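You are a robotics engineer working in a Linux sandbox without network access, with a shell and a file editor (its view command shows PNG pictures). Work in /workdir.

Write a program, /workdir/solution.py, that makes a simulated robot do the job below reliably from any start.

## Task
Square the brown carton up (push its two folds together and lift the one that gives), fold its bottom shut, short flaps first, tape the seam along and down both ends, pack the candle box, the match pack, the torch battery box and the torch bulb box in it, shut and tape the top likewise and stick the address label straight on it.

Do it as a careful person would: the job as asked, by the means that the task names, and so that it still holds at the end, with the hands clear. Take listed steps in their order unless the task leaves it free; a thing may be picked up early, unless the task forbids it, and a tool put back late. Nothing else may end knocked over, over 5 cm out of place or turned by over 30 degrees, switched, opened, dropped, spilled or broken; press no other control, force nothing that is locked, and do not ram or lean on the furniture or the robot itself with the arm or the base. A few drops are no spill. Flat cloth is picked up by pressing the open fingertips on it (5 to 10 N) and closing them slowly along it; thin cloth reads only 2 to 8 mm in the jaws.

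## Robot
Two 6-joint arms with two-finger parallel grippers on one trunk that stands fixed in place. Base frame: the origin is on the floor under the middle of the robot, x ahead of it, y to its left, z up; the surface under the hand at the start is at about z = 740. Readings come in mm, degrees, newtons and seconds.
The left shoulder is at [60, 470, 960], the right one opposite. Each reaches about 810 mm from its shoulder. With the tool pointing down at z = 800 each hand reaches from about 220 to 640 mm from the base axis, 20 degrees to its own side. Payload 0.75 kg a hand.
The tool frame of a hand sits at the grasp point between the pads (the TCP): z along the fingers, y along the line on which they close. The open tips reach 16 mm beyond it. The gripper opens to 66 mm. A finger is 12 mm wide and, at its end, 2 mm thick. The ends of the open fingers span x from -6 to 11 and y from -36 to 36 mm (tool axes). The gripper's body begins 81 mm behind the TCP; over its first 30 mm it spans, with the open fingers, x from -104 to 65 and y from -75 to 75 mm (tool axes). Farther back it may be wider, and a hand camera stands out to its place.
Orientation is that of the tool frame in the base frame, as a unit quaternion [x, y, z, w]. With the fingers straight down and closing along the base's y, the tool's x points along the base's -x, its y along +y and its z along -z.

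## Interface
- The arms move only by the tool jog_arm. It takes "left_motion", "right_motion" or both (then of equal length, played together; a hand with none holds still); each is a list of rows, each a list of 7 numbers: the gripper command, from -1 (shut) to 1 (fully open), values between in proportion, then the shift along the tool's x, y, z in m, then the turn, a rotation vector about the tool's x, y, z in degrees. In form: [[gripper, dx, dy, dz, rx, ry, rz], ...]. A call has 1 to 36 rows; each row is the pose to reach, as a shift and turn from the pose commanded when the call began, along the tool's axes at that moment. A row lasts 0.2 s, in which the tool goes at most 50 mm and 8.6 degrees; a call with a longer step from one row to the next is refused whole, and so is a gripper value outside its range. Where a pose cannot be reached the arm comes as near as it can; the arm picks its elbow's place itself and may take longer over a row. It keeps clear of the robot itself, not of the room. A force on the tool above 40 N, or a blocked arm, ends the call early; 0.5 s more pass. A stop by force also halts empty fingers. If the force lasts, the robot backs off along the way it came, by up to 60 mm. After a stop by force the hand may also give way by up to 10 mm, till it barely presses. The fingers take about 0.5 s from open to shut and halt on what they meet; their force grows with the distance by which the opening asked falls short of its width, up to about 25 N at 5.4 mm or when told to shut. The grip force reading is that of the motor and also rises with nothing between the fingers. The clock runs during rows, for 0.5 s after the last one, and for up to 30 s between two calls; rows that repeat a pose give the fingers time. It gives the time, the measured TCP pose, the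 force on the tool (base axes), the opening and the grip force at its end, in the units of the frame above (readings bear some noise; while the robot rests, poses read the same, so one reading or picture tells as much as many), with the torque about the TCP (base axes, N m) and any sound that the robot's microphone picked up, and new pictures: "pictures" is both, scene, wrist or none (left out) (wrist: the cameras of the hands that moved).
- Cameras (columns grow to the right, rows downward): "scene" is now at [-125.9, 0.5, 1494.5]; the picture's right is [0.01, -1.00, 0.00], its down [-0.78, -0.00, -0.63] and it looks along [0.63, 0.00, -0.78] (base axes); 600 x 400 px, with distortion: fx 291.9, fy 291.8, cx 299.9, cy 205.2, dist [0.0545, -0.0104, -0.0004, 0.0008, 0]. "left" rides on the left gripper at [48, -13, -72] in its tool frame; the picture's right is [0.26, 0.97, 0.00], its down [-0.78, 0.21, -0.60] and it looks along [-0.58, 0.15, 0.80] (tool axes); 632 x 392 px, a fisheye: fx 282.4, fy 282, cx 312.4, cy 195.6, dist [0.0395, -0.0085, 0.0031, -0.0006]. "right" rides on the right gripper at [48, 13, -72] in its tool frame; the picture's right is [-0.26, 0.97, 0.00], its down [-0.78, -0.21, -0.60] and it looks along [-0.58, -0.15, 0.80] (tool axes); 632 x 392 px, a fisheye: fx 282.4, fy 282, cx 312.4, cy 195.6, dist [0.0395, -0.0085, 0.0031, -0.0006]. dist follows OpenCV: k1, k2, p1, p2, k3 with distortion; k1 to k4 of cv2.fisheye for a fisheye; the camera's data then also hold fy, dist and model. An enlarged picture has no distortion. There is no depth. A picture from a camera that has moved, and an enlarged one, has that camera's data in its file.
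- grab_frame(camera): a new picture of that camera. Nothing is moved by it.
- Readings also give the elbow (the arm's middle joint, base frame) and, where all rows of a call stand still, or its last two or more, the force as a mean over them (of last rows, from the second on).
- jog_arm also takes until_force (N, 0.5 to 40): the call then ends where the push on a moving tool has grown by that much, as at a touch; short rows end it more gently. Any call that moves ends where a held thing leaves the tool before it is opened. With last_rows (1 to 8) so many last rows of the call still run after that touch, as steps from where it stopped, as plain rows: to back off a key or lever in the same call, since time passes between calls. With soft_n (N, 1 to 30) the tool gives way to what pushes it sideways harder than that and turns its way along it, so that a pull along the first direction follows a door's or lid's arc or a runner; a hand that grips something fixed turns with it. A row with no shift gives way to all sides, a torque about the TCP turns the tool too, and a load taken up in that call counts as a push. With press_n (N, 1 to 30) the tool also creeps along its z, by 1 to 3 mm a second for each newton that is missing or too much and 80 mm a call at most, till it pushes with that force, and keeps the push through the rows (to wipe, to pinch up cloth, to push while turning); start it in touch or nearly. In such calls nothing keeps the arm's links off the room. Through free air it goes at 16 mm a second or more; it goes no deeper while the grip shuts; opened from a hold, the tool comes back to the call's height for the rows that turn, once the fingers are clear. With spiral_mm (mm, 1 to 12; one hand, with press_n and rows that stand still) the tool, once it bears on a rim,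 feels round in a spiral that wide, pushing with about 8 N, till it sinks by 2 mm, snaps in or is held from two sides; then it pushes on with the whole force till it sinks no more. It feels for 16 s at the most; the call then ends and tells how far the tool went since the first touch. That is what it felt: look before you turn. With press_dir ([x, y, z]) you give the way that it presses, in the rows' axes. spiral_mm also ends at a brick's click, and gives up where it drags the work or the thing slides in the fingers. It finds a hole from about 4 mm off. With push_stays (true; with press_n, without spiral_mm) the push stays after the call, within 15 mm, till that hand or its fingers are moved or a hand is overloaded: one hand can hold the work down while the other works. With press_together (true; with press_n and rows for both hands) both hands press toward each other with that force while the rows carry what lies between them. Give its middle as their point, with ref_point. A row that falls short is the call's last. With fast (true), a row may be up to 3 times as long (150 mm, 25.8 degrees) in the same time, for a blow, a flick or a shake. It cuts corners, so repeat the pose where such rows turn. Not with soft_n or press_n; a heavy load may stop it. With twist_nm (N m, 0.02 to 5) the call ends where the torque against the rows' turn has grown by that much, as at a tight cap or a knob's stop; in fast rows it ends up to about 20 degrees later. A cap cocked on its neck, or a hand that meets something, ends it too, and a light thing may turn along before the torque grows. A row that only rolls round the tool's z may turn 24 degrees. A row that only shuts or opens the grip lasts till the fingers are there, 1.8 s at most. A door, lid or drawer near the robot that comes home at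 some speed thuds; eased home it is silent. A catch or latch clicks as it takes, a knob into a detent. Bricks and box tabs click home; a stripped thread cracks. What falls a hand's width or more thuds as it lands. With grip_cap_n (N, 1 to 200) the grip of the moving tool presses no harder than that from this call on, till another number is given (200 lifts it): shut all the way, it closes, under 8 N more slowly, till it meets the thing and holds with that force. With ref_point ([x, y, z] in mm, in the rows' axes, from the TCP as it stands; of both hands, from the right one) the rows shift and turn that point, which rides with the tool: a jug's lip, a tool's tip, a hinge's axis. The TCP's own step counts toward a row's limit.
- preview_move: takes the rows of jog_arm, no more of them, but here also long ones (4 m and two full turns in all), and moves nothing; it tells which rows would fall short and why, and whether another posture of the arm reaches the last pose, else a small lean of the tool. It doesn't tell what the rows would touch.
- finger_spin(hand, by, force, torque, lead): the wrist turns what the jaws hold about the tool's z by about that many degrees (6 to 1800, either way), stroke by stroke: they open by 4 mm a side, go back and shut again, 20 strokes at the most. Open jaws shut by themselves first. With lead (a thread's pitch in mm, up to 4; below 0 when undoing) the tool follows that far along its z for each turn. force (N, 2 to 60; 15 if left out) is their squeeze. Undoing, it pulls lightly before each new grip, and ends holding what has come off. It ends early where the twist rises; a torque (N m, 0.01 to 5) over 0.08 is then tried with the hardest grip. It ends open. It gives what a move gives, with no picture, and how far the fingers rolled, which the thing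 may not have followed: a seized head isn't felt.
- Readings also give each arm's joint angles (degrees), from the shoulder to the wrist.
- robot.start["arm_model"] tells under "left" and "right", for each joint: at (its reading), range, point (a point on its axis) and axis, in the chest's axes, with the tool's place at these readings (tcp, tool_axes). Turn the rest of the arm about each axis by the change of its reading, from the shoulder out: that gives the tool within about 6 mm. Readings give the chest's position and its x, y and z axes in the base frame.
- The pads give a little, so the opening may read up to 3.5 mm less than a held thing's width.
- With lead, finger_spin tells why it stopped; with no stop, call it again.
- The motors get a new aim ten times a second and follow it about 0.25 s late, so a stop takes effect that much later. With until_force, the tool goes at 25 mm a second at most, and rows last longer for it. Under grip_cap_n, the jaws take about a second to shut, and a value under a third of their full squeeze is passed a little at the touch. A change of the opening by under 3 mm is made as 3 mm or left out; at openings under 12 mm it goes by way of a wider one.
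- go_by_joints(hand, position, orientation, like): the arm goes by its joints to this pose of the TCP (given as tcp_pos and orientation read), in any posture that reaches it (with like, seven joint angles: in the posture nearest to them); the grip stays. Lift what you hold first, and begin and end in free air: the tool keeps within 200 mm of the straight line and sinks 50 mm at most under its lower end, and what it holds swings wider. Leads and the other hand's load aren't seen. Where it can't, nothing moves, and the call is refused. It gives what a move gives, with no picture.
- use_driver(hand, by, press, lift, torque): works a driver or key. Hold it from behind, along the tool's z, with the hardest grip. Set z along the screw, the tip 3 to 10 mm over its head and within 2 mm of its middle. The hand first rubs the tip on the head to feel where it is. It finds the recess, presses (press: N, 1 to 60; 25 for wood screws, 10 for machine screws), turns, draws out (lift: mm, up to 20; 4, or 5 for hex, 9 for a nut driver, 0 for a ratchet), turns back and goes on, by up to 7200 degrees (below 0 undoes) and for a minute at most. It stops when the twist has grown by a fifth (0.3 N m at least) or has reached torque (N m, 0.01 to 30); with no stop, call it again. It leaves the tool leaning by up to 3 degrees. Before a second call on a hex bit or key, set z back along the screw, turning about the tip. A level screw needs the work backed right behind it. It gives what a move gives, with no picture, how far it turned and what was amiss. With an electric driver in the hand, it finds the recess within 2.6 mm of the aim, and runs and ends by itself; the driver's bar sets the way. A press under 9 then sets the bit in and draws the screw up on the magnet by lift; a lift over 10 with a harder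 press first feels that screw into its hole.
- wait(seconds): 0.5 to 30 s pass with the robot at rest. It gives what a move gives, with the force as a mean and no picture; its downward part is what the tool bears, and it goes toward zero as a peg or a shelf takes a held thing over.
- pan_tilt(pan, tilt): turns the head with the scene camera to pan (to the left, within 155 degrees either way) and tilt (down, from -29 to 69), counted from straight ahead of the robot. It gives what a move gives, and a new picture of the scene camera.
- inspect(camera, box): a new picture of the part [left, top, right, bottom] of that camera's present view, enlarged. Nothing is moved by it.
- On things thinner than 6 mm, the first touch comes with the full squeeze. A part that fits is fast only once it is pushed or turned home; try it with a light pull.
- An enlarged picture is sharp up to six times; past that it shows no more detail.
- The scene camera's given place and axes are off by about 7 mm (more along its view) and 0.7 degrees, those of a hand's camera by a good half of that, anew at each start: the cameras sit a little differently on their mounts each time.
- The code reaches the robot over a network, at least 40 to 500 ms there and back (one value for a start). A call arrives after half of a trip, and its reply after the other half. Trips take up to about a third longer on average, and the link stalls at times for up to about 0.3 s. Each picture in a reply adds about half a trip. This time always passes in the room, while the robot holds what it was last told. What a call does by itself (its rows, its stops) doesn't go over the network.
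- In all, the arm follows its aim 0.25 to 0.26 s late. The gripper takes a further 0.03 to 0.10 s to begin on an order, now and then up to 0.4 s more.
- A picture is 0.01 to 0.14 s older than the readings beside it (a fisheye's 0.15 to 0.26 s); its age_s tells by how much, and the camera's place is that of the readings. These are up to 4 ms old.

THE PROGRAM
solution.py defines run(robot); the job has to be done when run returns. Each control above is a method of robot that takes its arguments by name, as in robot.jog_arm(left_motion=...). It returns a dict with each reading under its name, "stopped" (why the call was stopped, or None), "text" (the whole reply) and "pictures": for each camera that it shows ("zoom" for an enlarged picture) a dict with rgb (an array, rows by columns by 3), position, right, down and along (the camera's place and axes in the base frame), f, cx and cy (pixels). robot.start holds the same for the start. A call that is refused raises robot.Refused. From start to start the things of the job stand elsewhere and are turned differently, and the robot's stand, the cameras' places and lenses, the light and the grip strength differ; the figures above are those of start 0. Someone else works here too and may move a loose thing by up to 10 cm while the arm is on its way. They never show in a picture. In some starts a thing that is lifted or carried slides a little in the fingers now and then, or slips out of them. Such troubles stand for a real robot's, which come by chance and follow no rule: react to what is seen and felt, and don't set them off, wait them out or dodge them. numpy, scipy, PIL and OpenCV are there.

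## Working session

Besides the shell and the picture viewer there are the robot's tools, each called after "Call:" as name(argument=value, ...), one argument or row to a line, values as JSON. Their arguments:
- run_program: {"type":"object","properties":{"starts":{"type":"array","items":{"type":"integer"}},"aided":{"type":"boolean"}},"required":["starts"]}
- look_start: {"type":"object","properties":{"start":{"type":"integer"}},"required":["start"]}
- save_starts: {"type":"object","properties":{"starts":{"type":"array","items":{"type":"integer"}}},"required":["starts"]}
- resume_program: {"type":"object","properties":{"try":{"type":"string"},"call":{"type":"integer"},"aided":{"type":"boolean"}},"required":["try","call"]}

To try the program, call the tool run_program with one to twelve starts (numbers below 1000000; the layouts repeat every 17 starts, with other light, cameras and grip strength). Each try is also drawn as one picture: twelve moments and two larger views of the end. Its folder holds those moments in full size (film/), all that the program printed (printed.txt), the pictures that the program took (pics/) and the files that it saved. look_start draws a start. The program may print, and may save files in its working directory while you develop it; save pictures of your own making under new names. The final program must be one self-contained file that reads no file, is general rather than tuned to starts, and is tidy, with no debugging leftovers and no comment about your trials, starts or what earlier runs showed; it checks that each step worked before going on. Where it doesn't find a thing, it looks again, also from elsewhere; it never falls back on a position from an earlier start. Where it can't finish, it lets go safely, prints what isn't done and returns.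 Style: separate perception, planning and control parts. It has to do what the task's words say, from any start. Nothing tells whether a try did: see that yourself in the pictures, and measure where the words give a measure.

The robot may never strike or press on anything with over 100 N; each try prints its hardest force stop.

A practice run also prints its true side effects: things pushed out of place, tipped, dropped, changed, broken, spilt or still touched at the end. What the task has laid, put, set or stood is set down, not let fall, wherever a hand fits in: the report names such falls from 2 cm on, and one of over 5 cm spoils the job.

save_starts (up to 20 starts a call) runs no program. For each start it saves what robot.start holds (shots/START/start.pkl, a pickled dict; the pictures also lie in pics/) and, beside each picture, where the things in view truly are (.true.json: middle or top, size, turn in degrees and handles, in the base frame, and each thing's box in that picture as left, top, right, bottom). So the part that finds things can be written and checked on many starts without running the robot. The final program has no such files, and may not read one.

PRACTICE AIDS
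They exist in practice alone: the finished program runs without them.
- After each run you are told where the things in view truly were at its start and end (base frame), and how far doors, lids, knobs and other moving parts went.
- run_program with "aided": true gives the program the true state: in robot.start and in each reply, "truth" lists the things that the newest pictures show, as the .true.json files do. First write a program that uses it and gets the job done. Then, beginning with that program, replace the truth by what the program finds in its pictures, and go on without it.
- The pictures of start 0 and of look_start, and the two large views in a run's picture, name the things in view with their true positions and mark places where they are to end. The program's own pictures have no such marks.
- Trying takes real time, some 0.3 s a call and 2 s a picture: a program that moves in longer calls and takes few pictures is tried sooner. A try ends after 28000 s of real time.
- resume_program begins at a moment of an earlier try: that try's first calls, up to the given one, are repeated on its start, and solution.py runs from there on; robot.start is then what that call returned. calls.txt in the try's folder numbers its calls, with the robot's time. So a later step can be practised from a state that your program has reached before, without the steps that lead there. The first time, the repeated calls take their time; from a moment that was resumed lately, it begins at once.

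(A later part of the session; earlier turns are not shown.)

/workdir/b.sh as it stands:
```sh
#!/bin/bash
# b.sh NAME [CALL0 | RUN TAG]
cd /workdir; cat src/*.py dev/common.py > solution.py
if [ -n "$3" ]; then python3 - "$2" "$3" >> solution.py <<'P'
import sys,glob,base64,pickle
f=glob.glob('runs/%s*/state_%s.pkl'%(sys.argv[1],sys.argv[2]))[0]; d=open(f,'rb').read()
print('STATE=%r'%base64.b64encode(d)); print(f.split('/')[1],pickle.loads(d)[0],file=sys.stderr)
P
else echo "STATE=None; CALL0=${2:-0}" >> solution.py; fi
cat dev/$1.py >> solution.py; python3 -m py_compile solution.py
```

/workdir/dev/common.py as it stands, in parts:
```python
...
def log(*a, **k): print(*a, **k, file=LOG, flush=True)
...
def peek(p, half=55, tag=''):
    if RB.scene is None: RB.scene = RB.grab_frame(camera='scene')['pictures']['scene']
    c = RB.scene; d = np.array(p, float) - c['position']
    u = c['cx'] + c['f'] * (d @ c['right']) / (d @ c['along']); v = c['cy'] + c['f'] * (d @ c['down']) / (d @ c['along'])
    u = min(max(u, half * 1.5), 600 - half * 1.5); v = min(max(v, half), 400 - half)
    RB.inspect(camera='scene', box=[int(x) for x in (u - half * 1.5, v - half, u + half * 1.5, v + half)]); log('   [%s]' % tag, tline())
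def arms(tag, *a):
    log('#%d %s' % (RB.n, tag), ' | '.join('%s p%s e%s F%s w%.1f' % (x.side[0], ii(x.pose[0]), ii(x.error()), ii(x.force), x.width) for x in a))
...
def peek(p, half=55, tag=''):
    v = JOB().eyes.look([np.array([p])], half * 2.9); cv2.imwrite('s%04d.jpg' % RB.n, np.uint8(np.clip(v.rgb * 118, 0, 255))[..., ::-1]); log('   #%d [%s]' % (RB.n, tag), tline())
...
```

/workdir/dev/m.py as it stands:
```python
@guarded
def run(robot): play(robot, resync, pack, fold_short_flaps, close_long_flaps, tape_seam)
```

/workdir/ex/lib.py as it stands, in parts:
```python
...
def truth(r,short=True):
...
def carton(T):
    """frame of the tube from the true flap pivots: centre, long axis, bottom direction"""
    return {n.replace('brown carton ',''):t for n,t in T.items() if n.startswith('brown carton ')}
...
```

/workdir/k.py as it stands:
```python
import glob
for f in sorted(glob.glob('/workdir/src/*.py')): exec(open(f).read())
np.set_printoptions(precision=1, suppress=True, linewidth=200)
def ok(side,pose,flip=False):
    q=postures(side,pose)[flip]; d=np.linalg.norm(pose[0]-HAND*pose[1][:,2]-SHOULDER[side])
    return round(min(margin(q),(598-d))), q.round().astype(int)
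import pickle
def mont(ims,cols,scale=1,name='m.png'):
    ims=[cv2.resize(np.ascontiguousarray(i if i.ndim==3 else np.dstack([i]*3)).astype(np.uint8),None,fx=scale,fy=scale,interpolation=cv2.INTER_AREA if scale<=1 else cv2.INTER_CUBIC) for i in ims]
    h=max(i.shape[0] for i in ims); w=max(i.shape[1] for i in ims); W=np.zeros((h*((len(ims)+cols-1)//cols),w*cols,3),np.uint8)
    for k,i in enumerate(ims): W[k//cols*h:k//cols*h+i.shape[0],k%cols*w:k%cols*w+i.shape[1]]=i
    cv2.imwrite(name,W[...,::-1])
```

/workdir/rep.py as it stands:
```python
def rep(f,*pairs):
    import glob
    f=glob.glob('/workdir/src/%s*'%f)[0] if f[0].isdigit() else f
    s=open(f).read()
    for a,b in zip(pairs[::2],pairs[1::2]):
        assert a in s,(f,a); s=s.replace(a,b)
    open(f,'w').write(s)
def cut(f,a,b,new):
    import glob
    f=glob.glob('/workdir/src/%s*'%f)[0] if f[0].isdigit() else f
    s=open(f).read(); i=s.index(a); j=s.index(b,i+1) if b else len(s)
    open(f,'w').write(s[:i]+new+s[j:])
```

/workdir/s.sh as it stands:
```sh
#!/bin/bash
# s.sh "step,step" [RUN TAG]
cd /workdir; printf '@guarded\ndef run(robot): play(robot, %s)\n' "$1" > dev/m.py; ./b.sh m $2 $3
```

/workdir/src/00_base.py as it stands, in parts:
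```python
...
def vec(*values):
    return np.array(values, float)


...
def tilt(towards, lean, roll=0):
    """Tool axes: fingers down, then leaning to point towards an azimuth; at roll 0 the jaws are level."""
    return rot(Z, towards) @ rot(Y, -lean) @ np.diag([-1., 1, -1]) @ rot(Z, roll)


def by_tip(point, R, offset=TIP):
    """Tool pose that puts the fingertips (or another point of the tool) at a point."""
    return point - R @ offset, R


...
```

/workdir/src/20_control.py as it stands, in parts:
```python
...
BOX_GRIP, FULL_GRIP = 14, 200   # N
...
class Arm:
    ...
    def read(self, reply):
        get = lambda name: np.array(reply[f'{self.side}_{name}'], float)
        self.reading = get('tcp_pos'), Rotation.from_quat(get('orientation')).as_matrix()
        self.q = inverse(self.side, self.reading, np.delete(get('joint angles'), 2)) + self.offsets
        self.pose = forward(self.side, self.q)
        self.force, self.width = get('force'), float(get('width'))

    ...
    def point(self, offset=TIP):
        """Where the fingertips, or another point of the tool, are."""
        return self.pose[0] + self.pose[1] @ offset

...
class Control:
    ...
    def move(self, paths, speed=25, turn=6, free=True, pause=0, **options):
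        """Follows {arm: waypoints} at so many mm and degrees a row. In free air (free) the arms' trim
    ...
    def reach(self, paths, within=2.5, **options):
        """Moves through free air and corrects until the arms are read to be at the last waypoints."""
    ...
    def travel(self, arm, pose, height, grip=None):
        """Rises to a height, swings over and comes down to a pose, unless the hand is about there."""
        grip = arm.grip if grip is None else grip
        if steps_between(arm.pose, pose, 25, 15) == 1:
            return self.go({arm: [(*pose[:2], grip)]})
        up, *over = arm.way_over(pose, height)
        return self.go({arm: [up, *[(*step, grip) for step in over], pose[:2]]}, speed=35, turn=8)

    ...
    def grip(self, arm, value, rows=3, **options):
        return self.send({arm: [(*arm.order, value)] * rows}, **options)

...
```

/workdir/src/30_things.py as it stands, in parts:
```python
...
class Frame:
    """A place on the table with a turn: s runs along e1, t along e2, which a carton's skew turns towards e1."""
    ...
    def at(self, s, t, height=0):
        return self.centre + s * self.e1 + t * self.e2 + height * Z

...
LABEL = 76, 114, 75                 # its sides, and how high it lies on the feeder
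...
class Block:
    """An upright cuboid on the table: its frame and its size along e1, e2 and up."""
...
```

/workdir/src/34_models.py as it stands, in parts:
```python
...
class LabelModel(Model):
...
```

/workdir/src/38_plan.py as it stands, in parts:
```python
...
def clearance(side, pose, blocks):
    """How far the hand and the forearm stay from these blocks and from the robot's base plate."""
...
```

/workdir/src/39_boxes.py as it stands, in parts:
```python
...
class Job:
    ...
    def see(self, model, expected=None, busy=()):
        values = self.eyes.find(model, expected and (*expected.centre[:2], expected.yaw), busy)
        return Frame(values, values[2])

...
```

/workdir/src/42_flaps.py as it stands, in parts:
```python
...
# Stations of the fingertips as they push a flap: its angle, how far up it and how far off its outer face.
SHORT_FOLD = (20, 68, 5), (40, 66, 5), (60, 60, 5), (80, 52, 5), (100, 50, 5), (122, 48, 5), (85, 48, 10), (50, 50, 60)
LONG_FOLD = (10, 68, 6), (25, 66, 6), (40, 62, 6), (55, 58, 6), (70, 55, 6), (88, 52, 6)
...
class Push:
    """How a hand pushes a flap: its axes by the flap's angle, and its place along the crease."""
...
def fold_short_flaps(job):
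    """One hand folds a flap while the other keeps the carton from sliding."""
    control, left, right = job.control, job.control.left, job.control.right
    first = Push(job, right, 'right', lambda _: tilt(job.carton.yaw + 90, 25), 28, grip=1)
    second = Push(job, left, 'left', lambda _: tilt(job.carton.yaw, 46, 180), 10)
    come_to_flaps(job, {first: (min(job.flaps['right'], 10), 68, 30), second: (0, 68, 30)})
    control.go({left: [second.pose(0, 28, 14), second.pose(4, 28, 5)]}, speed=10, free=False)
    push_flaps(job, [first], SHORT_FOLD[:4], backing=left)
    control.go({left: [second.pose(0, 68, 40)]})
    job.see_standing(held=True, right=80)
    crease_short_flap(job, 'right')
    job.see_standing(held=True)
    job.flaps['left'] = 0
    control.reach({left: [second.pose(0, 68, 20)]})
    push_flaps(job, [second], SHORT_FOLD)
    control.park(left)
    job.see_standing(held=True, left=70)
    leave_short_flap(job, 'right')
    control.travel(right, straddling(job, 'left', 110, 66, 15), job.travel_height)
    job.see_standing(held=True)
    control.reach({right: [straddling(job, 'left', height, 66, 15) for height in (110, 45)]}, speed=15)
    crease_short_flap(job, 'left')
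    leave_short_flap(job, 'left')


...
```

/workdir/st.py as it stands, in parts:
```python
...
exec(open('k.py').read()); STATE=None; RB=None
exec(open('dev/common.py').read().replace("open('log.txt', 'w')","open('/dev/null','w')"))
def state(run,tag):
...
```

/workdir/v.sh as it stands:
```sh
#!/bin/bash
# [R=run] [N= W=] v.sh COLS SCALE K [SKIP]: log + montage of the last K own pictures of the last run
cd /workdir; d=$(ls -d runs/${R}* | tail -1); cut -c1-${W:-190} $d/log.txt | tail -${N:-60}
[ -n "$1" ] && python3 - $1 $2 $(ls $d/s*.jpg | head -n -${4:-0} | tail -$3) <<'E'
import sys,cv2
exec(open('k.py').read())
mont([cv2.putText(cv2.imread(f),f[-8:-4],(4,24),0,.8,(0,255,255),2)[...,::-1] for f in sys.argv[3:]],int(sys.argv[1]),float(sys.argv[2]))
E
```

```bash
cd /workdir && N=150 W=150 ./v.sh 4 0.6 16
```

```text
== resync @442
   #444 see torch bulb box (465,219,-6) q0.95 0.08 | (463,220,757) -5.0 t0
#448 took torch bulb box l p(464,219,766) e(-1,0,0) F(-1,1,4) w38.6
#453 set l p(270,79,768) e(2,3,1) F(2,-2,4) w38.6
   #458 see torch bulb box (280,136,-19) q1.00 0.03 | (279,137,757) -19.0 t0
   #461 see torch bulb box (280,137,-19) q1.00 0.04 | (279,137,757) -19.0 t0
#467 took torch bulb box l p(279,136,766) e(0,0,0) F(-1,2,5) w38.6
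#471 set l p(269,76,768) e(1,0,0) F(0,0,3) w38.6
   #476 see torch bulb box (269,77,-21) q0.98 0.04 | (268,77,757) -20.0 t0
#480 took torch bulb box r p(270,78,765) e(1,0,-1) F(0,-1,3) w38.7
   #481 see carton (353,-210,-48,-2,-4,5,-43,-50) q0.96 0.00 | bbf=90; bw=92; carton (412,-152,792) y-48 t90; fbf=90; ftf=-46; lbf=89; lw=87; rbf=92
#486 set r p(333,-186,777) e(-1,2,0) F(2,0,3) w38.7
   #490 [] bbf=90; btf=-41; bw=92; carton (412,-152,792) y-48 t90; ftf=-46; gun (448,-636,769) y-8 t0; rbf=92; rtf=5; rw=87
torch bulb box (-29,1,23) 0.4679282144257684 8
   #492 see candle box (301,341,92) q0.99 0.00 | (299,341,758) 92.0 t0
#496 took candle box l p(302,340,766) e(1,0,-2) F(0,1,3) w49.7
#501 set l p(267,76,769) e(-1,0,0) F(1,-2,3) w49.7
   #506 see candle box (266,77,-21) q1.00 0.00 | (265,77,758) -21.0 t0
#510 took candle box r p(266,76,765) e(-1,-2,-3) F(0,0,4) w49.8
   #511 see carton (353,-210,-48,-2,-4,5,-43,-50) q0.96 0.01 | bbf=90; bw=92; carton (412,-152,792) y-48 t90; fbf=90; ftf=-46; lbf=89; lw=87; rbf=92
  !#512 stopped in row 5 (right hand): the held thing left the tool; the commanded pose is now the measured one []
   #515 [] bbf=90; btf=-41; bw=92; carton (412,-152,792) y-48 t90; ftf=-46; gun (448,-636,769) y-8 t0; rbf=92; rtf=5; rw=87
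candle box (-270,131,18) 26.48106841643083 0
   #516 see candle box (267,74,-23) q1.00 0.00 | (266,74,758) -22.0 t0
   #518 see candle box (266,74,-23) q0.99 0.00 | (266,74,758) -22.0 t0
#524 took candle box r p(265,73,768) e(-1,-1,0) F(-2,-7,3) w49.8
   #525 see carton (353,-209,-49,-2,-4,4,-43,-50) q0.96 0.01 | bbf=90; bw=92; carton (412,-152,792) y-48 t90; fbf=90; ftf=-46; lbf=89; lw=87; rbf=92
#531 set r p(369,-226,780) e(1,0,2) F(2,0,3) w49.8
   #535 [] bbf=90; btf=-41; bw=92; carton (411,-149,792) y-48 t90; ftf=-46; gun (448,-636,769) y-8 t0; rbf=89; rtf=5; rw=87
candle box (20,2,24) 0.5013501487658658 6
   #537 see match pack (438,320,99) q0.72 0.08 | (435,321,755) -81.0 t0
#543 took match pack l p(437,319,761) e(-1,-1,-2) F(-5,1,6) w50.4
#550 set l p(268,75,763) e(1,0,0) F(0,2,4) w50.4
   #555 see match pack (267,75,-21) q0.99 0.03 | (267,76,755) 160.0 t0
#560 took match pack r p(266,77,760) e(-2,0,-2) F(-6,-17,4) w50.4
   #561 see carton (351,-206,-49,-2,-4,4,-43,-50) q0.95 0.01 | bbf=90; bw=92; carton (411,-149,792) y-48 t90; fbf=90; ftf=-46; lbf=89; lw=87; rbf=89
#566 set r p(330,-232,808) e(0,0,0) F(2,1,5) w50.4
   #570 [] bbf=90; btf=-41; bw=92; carton (411,-149,792) y-48 t90; ftf=-46; gun (448,-636,769) y-8 t0; rbf=89; rtf=5; rw=87
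match pack (3,-33,56) 179.52301164428434 4
   #572 see torch battery box (398,56,-83) q0.97 0.00 | (397,58,755) -83.0 t0
   #574 see torch battery box (398,57,-83) q0.93 0.00 | (397,58,755) -83.0 t0
   #578 see torch battery box (398,57,-83) q0.99 0.01 | (397,58,755) -83.0 t0
#582 took torch battery box l p(393,55,759) e(1,-1,-3) F(4,-7,6) w53.8
#586 set l p(265,70,763) e(-1,-1,0) F(2,-1,2) w53.8
   #591 see torch battery box (267,77,-21) q1.00 0.02 | (266,77,755) -21.0 t0
#596 took torch battery box r p(266,74,764) e(0,-2,1) F(1,0,5) w53.8
   #597 see carton (351,-206,-49,-2,-4,4,-43,-50) q0.95 0.01 | bbf=90; bw=92; carton (411,-149,792) y-48 t90; fbf=90; ftf=-46; lbf=89; lw=87; rbf=89
#604 set r p(384,-180,809) e(1,2,0) F(1,0,2) w53.8
   #608 [] bbf=90; btf=-41; bw=92; carton (411,-149,792) y-48 t90; ftf=-46; gun (448,-636,769) y-8 t0; rbf=89; rtf=5; rw=87
torch battery box (1,45,57) 0.5415521556452632 4
== pack @608
   #612 see carton (351,-206,-49,-2,-4,4,-43,-50) q0.96 0.01 | btf=-41; bw=92; carton (411,-149,792) y-48 t90; ftf=-46; lbf=89; lw=87; rbf=89; rtf=5; 
   (20,68,5) [('(1,3,2)', -3), ('(0,-1,0)', 2)] btf=-41 carton (411,-150,792) y-49 t90 ftf=-46 lbf=89 ltf=3 lw=87 rbf=89 rtf=19
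   (40,66,5) [('(2,3,5)', 0), ('(0,-1,0)', 1)] btf=-41 carton (411,-150,792) y-49 t90 ftf=-46 lbf=89 ltf=3 lw=87 rbf=89 rtf=36
   (60,60,5) [('(-7,3,1)', 5), ('(1,0,1)', 3)] btf=-41 carton (411,-150,792) y-49 t90 ftf=-46 lbf=89 ltf=4 lw=87 rbf=89 rtf=62
   (80,52,5) [('(-7,1,-1)', 7), ('(0,0,0)', 1)] carton (411,-150,792) y-49 t90 fbf=90 ftf=-46 lbf=89 ltf=3 lw=87 rbf=89 rtf=82
   #625 see carton (350,-206,-49,-1,-5,80,-43,-49) q0.96 0.01 | btf=-41; bw=92; carton (411,-150,792) y-49 t90; fbf=90; ftf=-46; ltf=1; lw=87; rbf=89;
#626 crease r p(427,-254,829) e(1,4,4) F(2,0,7) w65.7
  !#627 stopped in row 3 (right hand): the held thing left the tool; the commanded pose is now the measured one []
#629 crease r p(438,-265,826) e(-2,7,0) F(-9,-2,4) w19.4
   #630 [] bbf=90; bw=92; carton (406,-144,792) y-49 t90; fbf=90; ftf=-46; ltf=1; lw=87; rbf=89; rtf=154; rw=87
   #631 see carton (345,-200,-49,-1,-5,88,-43,-49) q0.95 0.02 | bbf=90; bw=92; carton (406,-144,792) y-49 t90; fbf=90; ftf=-46; ltf=1; lw=87; rbf=89; 
   (20,68,5) [('(0,-1,1)', 1)] bbf=90 carton (410,-148,792) y-49 t90 fbf=90 ftf=-46 ltf=14 lw=87 rbf=89 rtf=153
   (40,66,5) [('(-2,-2,0)', 3)] bbf=90 carton (411,-149,792) y-50 t90 fbf=90 ftf=-46 ltf=32 lw=87 rbf=89 rtf=153
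   (60,60,5) [('(3,-2,6)', 6)] btf=-41 carton (411,-149,792) y-50 t90 fbf=90 ftf=-46 lbf=89 ltf=50 lw=87 rbf=89 rtf=153
   (80,52,5) [('(-1,1,3)', 9)] carton (411,-149,792) y-50 t90 fbf=90 ftf=-46 lbf=89 ltf=74 lw=87 rbf=89 rtf=153
   (100,50,5) [('(-1,3,-5)', 6)] carton (411,-149,792) y-50 t90 fbf=90 ftf=-46 lbf=89 ltf=111 lw=87 rbf=89 rtf=153
  !#645 None ["left hand out of reach, approached as far as the arm can: row 2 (row 2: the arm would meet the robot's body; short by 10.0 mm and 0.0 d
^^^^^^^^^^^^^^^^^^^^^^^^^^
  File "solution.py", line 1578, in push_flaps
    job.control.track(poses | backed, speed=8); log('  ', ii(station), [(ii(job.carton.local(a.pose[0]) - job.carton.local(p[0])), round(a.force[2])) 
    ~~~~~~~~~~~~~~~~~^^^^^^^^^^^^^^^^^^^^^^^^^
  File "solution.py", line 353, in track
    self.go({arm: [shifted(pose, arm.lead)] for arm, pose in poses.items()}, free=False, **options)
    ~~~~~~~^^^^^^^^^^^^^^^^^^^^^^^^^^^^^^^^^^^^^^^^^^^^^^^^^^^^^^^^^^^^^^^^^^^^^^^^^^^^^^^^^^^^^^^^
  File "solution.py", line 325, in go
    raise Failed(f'a move was cut short: {cut}')
<run_path>.Failed: a move was cut short: out of reach
```

View /workdir/m.png

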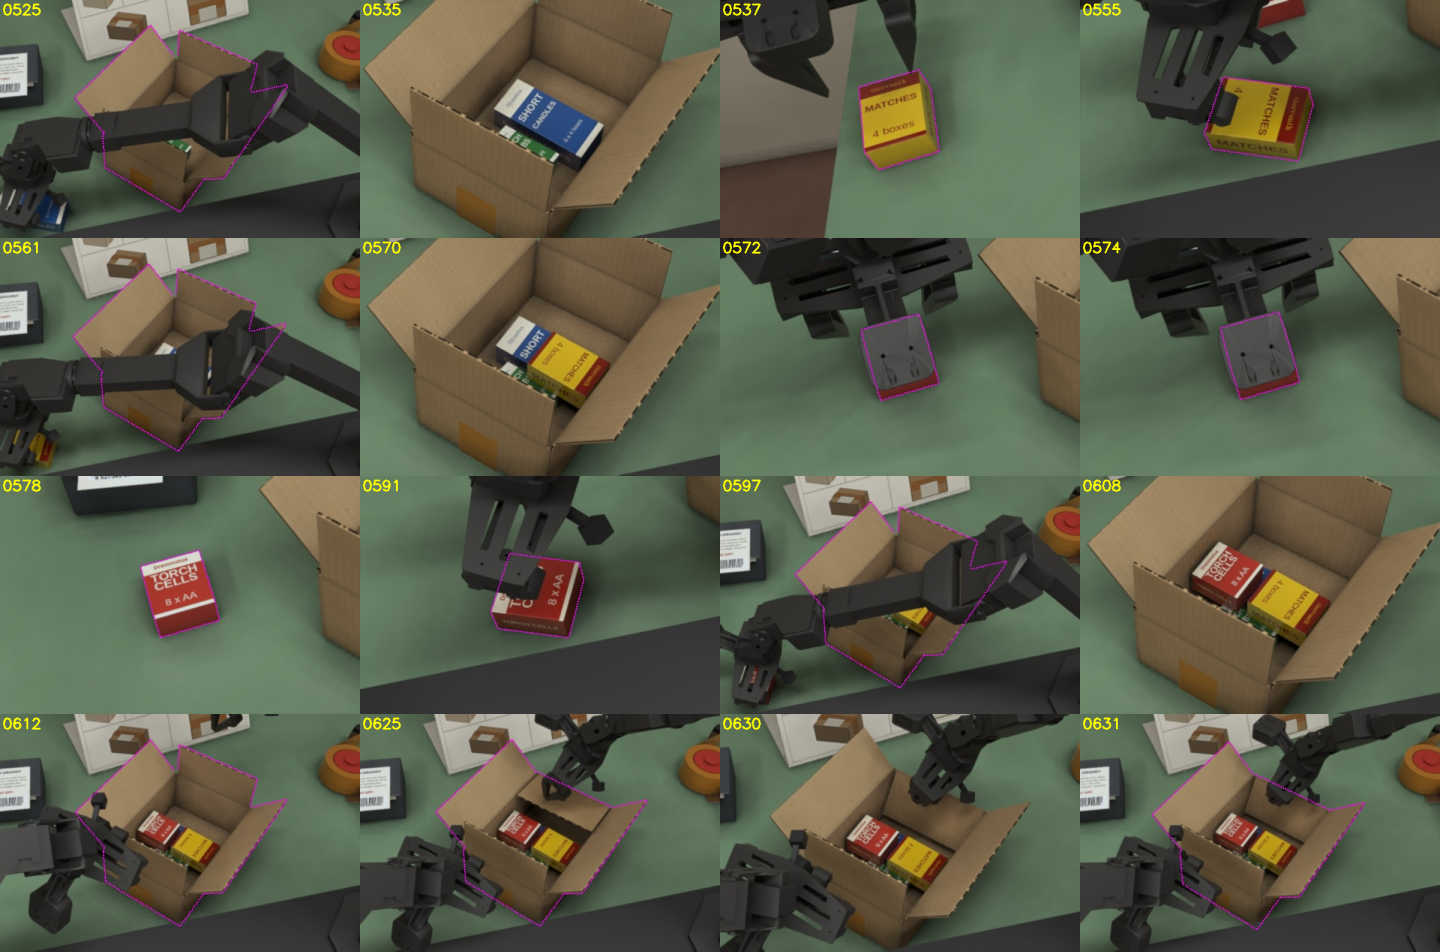

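```bash
cd /workdir
python3 - <<'E'
from rep import *
rep('42',"(122, 48, 5)","(114, 48, 5)",
"    second = Push(job, left, 'left', lambda _: tilt(job.carton.yaw, 46, 180), 10)","    lean = 46 if job.flaps['near'] > -20 else 25     # the hand must pass over upright long flaps\n    second = Push(job, left, 'left', lambda _: tilt(job.carton.yaw, lean, 180), 10)")
open('dev/common.py','a').write('''
def leaflet(job):
    peek(job.label.at(0, 0, 60), 30); peek(vec(660,-230,830),60); peek(vec(660,-330,790),30)
''')
E
./s.sh "leaflet, fold_short_flaps, close_long_flaps, tape_seam" 095 pack
```

```text
095_start7 608
```

Call:
resume_program(
  try="095_start7",
  call=608,
  aided=true,
)

```text
start 7: the program ran to its end; ended at 1372 s after 8 calls; force stops 0; side effects: gp candles was dropped, not set down; candle box was let fall 20 cm into its place; picture: runs/096_start7/film.png
truly, at the start (base frame, mm): brown carton middle [330.0, -265.0, 742.0], turned -90.0 degrees; candle box middle [289.0, 45.0, 758.0], turned -2.0 degrees; brown carton inside top [285.0, -265.0, 823.0], turned -90.0 degrees; match pack middle [525.0, -58.0, 755.0], turned 92.0 degrees; torch battery box middle [397.0, 58.0, 755.0], turned -83.0 degrees; torch bulb box middle [463.0, 220.0, 757.0], turned -5.0 degrees; address label middle [541.0, 89.0, 815.0], turned -95.0 degrees; brown carton left wall middle [330.0, -230.0, 748.0], turned to 2.0 degrees (shut 90.0, open 0.0); brown carton left top flap middle [417.0, -231.0, 748.0], turned to 0.0 degrees (shut 90.0, open 0.0); brown carton left bottom flap middle [243.0, -230.0, 748.0], turned to 0.0 degrees (shut 90.0, open 0.0); brown carton front top flap middle [421.0, -266.0, 742.0], turned to 0.0 degrees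 (shut 90.0, open 0.0); brown carton front bottom flap middle [238.0, -265.0, 742.0], turned to 0.0 degrees (shut 90.0, open 0.0); label feeder middle [566.0, 87.0, 777.0], turned -95.0 degrees; brown carton back wall middle [328.0, -425.0, 751.0], turned to 178.0 degrees (shut 90.0, open 0.0); brown carton back top flap middle [420.0, -426.0, 751.0], turned to 0.0 degrees (shut 90.0, open 0.0); brown carton back bottom flap middle [237.0, -425.0, 751.0], turned to 0.0 degrees (shut 90.0, open 0.0)
truly, at the end (base frame, mm): brown carton middle [412.0, -153.0, 792.0], turned -48.0 degrees; candle box middle [361.0, -220.0, 764.0], turned -57.0 degrees; brown carton inside top [351.0, -207.0, 748.0], turned -48.0 degrees; match pack middle [272.0, 79.0, 755.0], turned 160.0 degrees; torch battery box middle [270.0, 71.0, 785.0], turned -20.0 degrees; torch bulb box middle [330.0, -184.0, 764.0], turned -57.0 degrees; address label middle [541.0, 89.0, 815.0], turned -95.0 degrees; brown carton left top flap middle [275.0, -122.0, 880.0], turned to -0.0 degrees (shut 90.0, open 0.0); brown carton left wall middle [275.0, -122.0, 792.0], turned to 87.9 degrees (shut 90.0, open 0.0); brown carton front top flap middle [434.0, -133.0, 871.0], turned to -46.5 degrees (shut 90.0, open 0.0); brown carton back top flap middle [273.0, -283.0, 873.0], turned to -41.5 degrees (shut 90.0, open 0.0); brown carton left bottom flap middle [303.0, -151.0, 746.0], turned to 89.8 degrees (shut 90.0, open 0.0); brown carton back wall middle [293.0, -265.0, 792.0], turned to 92.1 degrees (shut 90.0, open 0.0); brown carton front bottom flap middle [382.0, -180.0, 742.0], turned to 90.1 degrees (shut 90.0, open 0.0); brown carton right top flap middle [427.0, -293.0, 880.0], turned to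 5.8 degrees (shut 90.0, open 0.0); brown carton back bottom flap middle [324.0, -238.0, 742.0], turned to 90.1 degrees (shut 90.0, open 0.0)
truly, parts that move: brown carton left wall turns from 90 (shut) to 0 (open) degrees: 2 at the start, 2 to 87.9 on the way, 87.9 at the end; brown carton left top flap turns from 90 (shut) to 0 (open) degrees: 0 at the start, 0 to 0 on the way, -0 at the end; brown carton left bottom flap turns from 90 (shut) to 0 (open) degrees: 0 at the start, 0 to 89.9 on the way, 89.8 at the end; brown carton front top flap turns from 90 (shut) to 0 (open) degrees: 0 at the start, -46.8 to 0 on the way, -46.5 at the end; brown carton front bottom flap turns from 90 (shut) to 0 (open) degrees: 0 at the start, 0 to 90.2 on the way, 90.1 at the end; brown carton back wall turns from 90 (shut) to 0 (open) degrees: 178 at the start, 92.1 to 178 on the way, 92.1 at the end; brown carton back top flap turns from 90 (shut) to 0 (open) degrees: 0 at the start, -41.7 to 0 on the way, -41.5 at the end; brown carton back bottom flap turns from 90 (shut) to 0 (open) degrees: 0 at the start, 0 to 90.2 on the way, 90.1 at the end
```

```bash
cd /workdir && N=190 W=150 ./v.sh 4 0.6 24 | sed 's/bbf=90;* //; s/fbf=90;* //; s/[lr]bf=89;* //g; s/[lrb]w=[0-9]*;* //g'
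```

```text
   #609 [] carton (412,-153,792) y-48 t90
   #610 [] carton (412,-153,792) y-48 t90
   #611 [] carton (412,-153,792) y-48 t90
== leaflet @611
   #615 see carton (352,-210,-48,-2,-4,4,-43,-49) q0.96 0.03 | btf=-41; carton (412,-153,792) y-48 t90; ftf=-46; lw=87;
  !#616 None ['right hand out of reach, approached as far as the arm can: row 8 (row 8: joint 5 at its end (1 is at the shoulder); short by 7.0 mm and
^^^^^
  File "solution.py", line 1627, in fold_short_flaps
    come_to_flaps(job, {first: (min(job.flaps['right'], 10), 68, 30), second: (0, 68, 30)})
    ~~~~~~~~~~~~~^^^^^^^^^^^^^^^^^^^^^^^^^^^^^^^^^^^^^^^^^^^^^^^^^^^^^^^^^^^^^^^^^^^^^^^^^^
  File "solution.py", line 1555, in come_to_flaps
    control.reach({push.arm: [over(push), push.pose(*station)] for push, station in stations.items()}, speed=15)
    ~~~~~~~~~~~~~^^^^^^^^^^^^^^^^^^^^^^^^^^^^^^^^^^^^^^^^^^^^^^^^^^^^^^^^^^^^^^^^^^^^^^^^^^^^^^^^^^^^^^^^^^^^^^^
  File "solution.py", line 319, in reach
    raise Failed(f'an arm stayed {miss:.0f} mm off its place ({cut})')
<run_path>.Failed: an arm stayed 744 mm off its place (out of reach)
```

View /workdir/m.png

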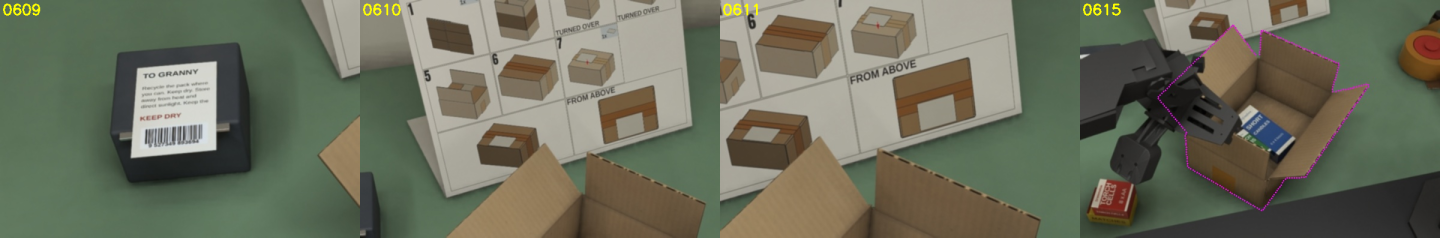

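```bash
cd /workdir
cat > src/55_label.py <<'E'


# -------------------------------------------------------------- steps: label

LABEL_DIP = 20          # how far the fingers point below level
LABEL_HELD = -40        # the fingertips' place along the label, whose first 23 mm stand out over the feeder


def at_label(label, height, back=0):
    """The left hand with its jaws above and below the near end of a label that lies at a height."""
    return by_tip(label.at(0, LABEL_HELD - back, height), tilt(label.yaw + 90, 90 - LABEL_DIP, 90))


def take_label(job):
    control, arm = job.control, job.control.left
    for _ in range(4):
        job.label = job.see(LabelModel(), job.label)
        before = at_label(job.label, LABEL[2], 45)
        control.travel(arm, before, job.travel_height, .2)
        control.reach({arm: [before]}, within=1.5)
        control.move({arm: [at_label(job.label, LABEL[2])]}, speed=8, free=False, pause=1); arms('at', arm); peek(job.label.at(0, 0, 75), 35)
        control.grip(arm, -1, 5, grip_cap_n=FULL_GRIP); arms('shut', arm); peek(job.label.at(0, 0, 75), 35)
        for up, back in ((10, 3), (30, 15), (60, 40), (130, 60)):
            control.move({arm: [at_label(job.label, LABEL[2] + up, back)]}, speed=8, free=False); arms('up', arm); peek(arm.point() + job.label.e2 * 40, 35); log(RB.truth.get('address label'), RB.truth.get('label feeder', {}).get('centre'))
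        return
E
python3 - <<'E'
exec(open('k.py').read())
import json
for n in range(17):
    t={x['name']:x for x in json.load(open('shots/%d/pics/000_scene.true.json'%n))['things']}
    if 'address label' not in t: print(n,'-'); continue
    l=t['address label']; f=Frame(l['centre'],l['yaw'])
    print(n,l['centre'][:2],l['yaw'],[ok('left',at_label(f,h,b)) for h,b in((75,0),(75,45),(205,60))], round(clearance('left',at_label(f,75,45),[Block(Frame((355,-190),-43),(240,170,105))])))
for c,y in (((355,-190),-43),((390,-220),-48)):
    c=Frame(c,y); f=Frame(c.at(0,28),y-90); print([ok('left',at_label(f,h,b)) for h,b in((108,0),(160,45))])
E
./s.sh "resync, pack, fold_short_flaps, close_long_flaps, tape_seam, take_label" 091 flare
```

```text
0 [535.0, 50.0] -90.0 [(19, array([ 61,  51,  84, -96,  56,  42])), (21, array([ 66,  49,  90, -94,  59,  46])), (39, array([ 68,  31,  92, -84,  61,  28]))] 10
1 [517.0, 196.0] -67.0 [(24, array([ 58,  46,  97, -85,  69,  50])), (25, array([ 64,  45,  98, -80,  72,  51])), (42, array([ 66,  28,  99, -75,  77,  35]))] 50
2 [573.0, 160.0] -67.0 [(16, array([ 54,  54,  78, -83,  68,  38])), (17, array([ 60,  53,  81, -80,  71,  40])), (33, array([ 61,  37,  82, -75,  76,  26]))] 47
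3 [535.0, 50.0] -90.0 [(19, array([ 61,  51,  84, -96,  56,  42])), (21, array([ 66,  49,  90, -94,  59,  46])), (39, array([ 68,  31,  92, -84,  61,  28]))] 10
4 [535.0, 0.0] -90.0 [(12, array([ 64,  58,  69, -88,  58,  32])), (15, array([ 68,  55,  75, -88,  61,  36])), (31, array([ 70,  39,  78, -80,  64,  21]))] -19
5 [506.0, 84.0] -74.0 [(16, array([ 65,  54,  77, -80,  70,  38])), (17, array([ 70,  53,  79, -77,  74,  40])), (32, array([ 72,  38,  80, -73,  79,  26]))] -1
6 [612.0, 143.0] -96.0 [(25, array([  44,   45,   98, -123,   44,   58])), (28, array([  48,   42,  107, -123,   49,   62])), (49, array([  50,   21,  110, -106,   43,   40]))] 107
7 [541.0, 89.0] -95.0 [(25, array([  57,   45,   98, -110,   51,   53])), (28, array([  62,   42,  105, -108,   55,   57])), (47, array([ 63,  23, 108, -94,  53,  36]))] 44
8 [518.0, 92.0] -68.0 [(12, array([ 64,  58,  69, -76,  75,  34])), (12, array([ 69,  58,  69, -74,  78,  36])), (27, array([ 70,  43,  70, -71,  84,  23]))] -1
9 [535.0, 50.0] -90.0 [(19, array([ 61,  51,  84, -96,  56,  42])), (21, array([ 66,  49,  90, -94,  59,  46])), (39, array([ 68,  31,  92, -84,  61,  28]))] 10
10 [558.0, 154.0] -82.0 [(25, array([  54,   45,   97, -100,   57,   51])), (27, array([ 59,  43, 103, -97,  61,  54])), (45, array([ 61,  25, 105, -86,  62,  35]))] 55
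11 [440.0, 162.0] -94.0 [(35, array([  65,   35,  125, -111,   61,   70])), (36, array([  72,   34,  129, -105,   65,   72])), (47, array([ 75,   9, 131, -91,  63,  46]))] 20
12 [504.0, 223.0] -83.0 [(33, array([  54,   37,  120, -109,   60,   67])), (35, array([  61,   35,  124, -104,   64,   69])), (52, array([ 63,  12, 126, -90,  62,  45]))] 37
13 [485.0, 50.0] -90.0 [(22, array([ 67,  48,  91, -94,  60,  46])), (24, array([ 72,  46,  95, -91,  63,  49])), (41, array([ 74,  29,  97, -82,  66,  31]))] 11
14 [585.0, 50.0] -90.0 [(15, array([ 56,  55,  75, -96,  52,  36])), (19, array([ 61,  51,  83, -96,  55,  41])), (35, array([ 62,  35,  86, -85,  57,  24]))] 9
15 [516.0, 227.0] -83.0 [(33, array([  52,   37,  119, -111,   59,   66])), (34, array([  59,   36,  124, -106,   63,   69])), (52, array([ 61,  12, 126, -92,  61,  44]))] 49
16 [622.0, 75.0] -72.0 [(0, array([ 55,  70,  44, -77,  67,  18])), (4, array([ 59,  66,  51, -77,  70,  23])), (18, array([ 61,  52,  53, -73,  75,  11]))] 11
[(21, array([  74,   49,   81, -117,   33,   44])), (34, array([  77,   36,   93, -114,   35,   42]))]
[(16, array([  69,   54,   70, -121,   23,   41])), (29, array([  71,   41,   85, -121,   26,   42]))]091_start7 440
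```

Call:
resume_program(
  try="091_start7",
  call=440,
  aided=true,
)

```text
start 7: the program ran to its end; ended at 1758 s after 413 calls; force stops 0; side effects: gp label is still touched; picture: runs/097_start7/film.png
truly, at the start (base frame, mm): brown carton middle [330.0, -265.0, 742.0], turned -90.0 degrees; candle box middle [289.0, 45.0, 758.0], turned -2.0 degrees; brown carton inside top [285.0, -265.0, 823.0], turned -90.0 degrees; match pack middle [525.0, -58.0, 755.0], turned 92.0 degrees; torch battery box middle [397.0, 58.0, 755.0], turned -83.0 degrees; torch bulb box middle [463.0, 220.0, 757.0], turned -5.0 degrees; address label middle [541.0, 89.0, 815.0], turned -95.0 degrees; brown carton left wall middle [330.0, -230.0, 748.0], turned to 2.0 degrees (shut 90.0, open 0.0); brown carton left top flap middle [417.0, -231.0, 748.0], turned to 0.0 degrees (shut 90.0, open 0.0); brown carton left bottom flap middle [243.0, -230.0, 748.0], turned to 0.0 degrees (shut 90.0, open 0.0); brown carton front top flap middle [421.0, -266.0, 742.0], turned to 0.0 degrees (shut 90.0, open 0.0); brown carton front bottom flap middle [238.0, -265.0, 742.0], turned to 0.0 degrees (shut 90.0, open 0.0); label feeder middle [566.0, 87.0, 777.0], turned -95.0 degrees; brown carton back wall middle [328.0, -425.0, 751.0], turned to 178.0 degrees (shut 90.0, open 0.0); brown carton back top flap middle [420.0, -426.0, 751.0], turned to 0.0 degrees (shut 90.0, open 0.0); brown carton back bottom flap middle [237.0, -425.0, 751.0], turned to 0.0 degrees (shut 90.0, open 0.0)
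truly, at the end (base frame, mm): brown carton middle [411.0, -127.0, 792.0], turned -41.0 degrees; candle box middle [379.0, -210.0, 764.0], turned -40.0 degrees; match pack middle [342.0, -216.0, 798.0], turned 141.0 degrees; torch battery box middle [386.0, -157.0, 799.0], turned -39.0 degrees; torch bulb box middle [349.0, -178.0, 763.0], turned -144.0 degrees; address label middle [471.0, 97.0, 915.0], turned -95.0 degrees; label feeder middle [567.0, 87.0, 777.0], turned -95.0 degrees; brown carton front top flap middle [384.0, -158.0, 843.0], turned to 90.3 degrees (shut 90.0, open 0.0); brown carton left top flap middle [302.0, -139.0, 839.0], turned to 90.8 degrees (shut 90.0, open 0.0); brown carton left wall middle [271.0, -114.0, 792.0], turned to 87.9 degrees (shut 90.0, open 0.0); brown carton front bottom flap middle [384.0, -158.0, 742.0], turned to 90.0 degrees (shut 90.0, open 0.0); brown carton left bottom flap middle [302.0, -139.0, 745.0], turned to 89.7 degrees (shut 90.0, open 0.0); red tape gun middle [475.0, -641.0, 769.0], turned -9.0 degrees; brown carton back top flap middle [334.0, -223.0, 843.0], turned to 90.3 degrees (shut 90.0, open 0.0); brown carton right top flap middle [415.0, -242.0, 836.0], turned to 94.2 degrees (shut 90.0, open 0.0); brown carton back wall middle [307.0, -254.0, 792.0], turned to 92.1 degrees (shut 90.0, open 0.0)
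truly, parts that move: brown carton left wall turns from 90 (shut) to 0 (open) degrees: 2 at the start, 2 to 87.9 on the way, 87.9 at the end; brown carton left top flap turns from 90 (shut) to 0 (open) degrees: 0 at the start, 0 to 156.4 on the way, 90.8 at the end; brown carton left bottom flap turns from 90 (shut) to 0 (open) degrees: 0 at the start, 0 to 89.9 on the way, 89.7 at the end; brown carton front top flap turns from 90 (shut) to 0 (open) degrees: 0 at the start, -52 to 90.4 on the way, 90.3 at the end; brown carton front bottom flap turns from 90 (shut) to 0 (open) degrees: 0 at the start, 0 to 90.2 on the way, 90 at the end; brown carton back wall turns from 90 (shut) to 0 (open) degrees: 178 at the start, 92.1 to 178 on the way, 92.1 at the end; brown carton back top flap turns from 90 (shut) to 0 (open) degrees: 0 at the start, -41.7 to 90.4 on the way, 90.3 at the end; brown carton back bottom flap turns from 90 (shut) to 0 (open) degrees: 0 at the start, 0 to 90.2 on the way, 90 at the end
```

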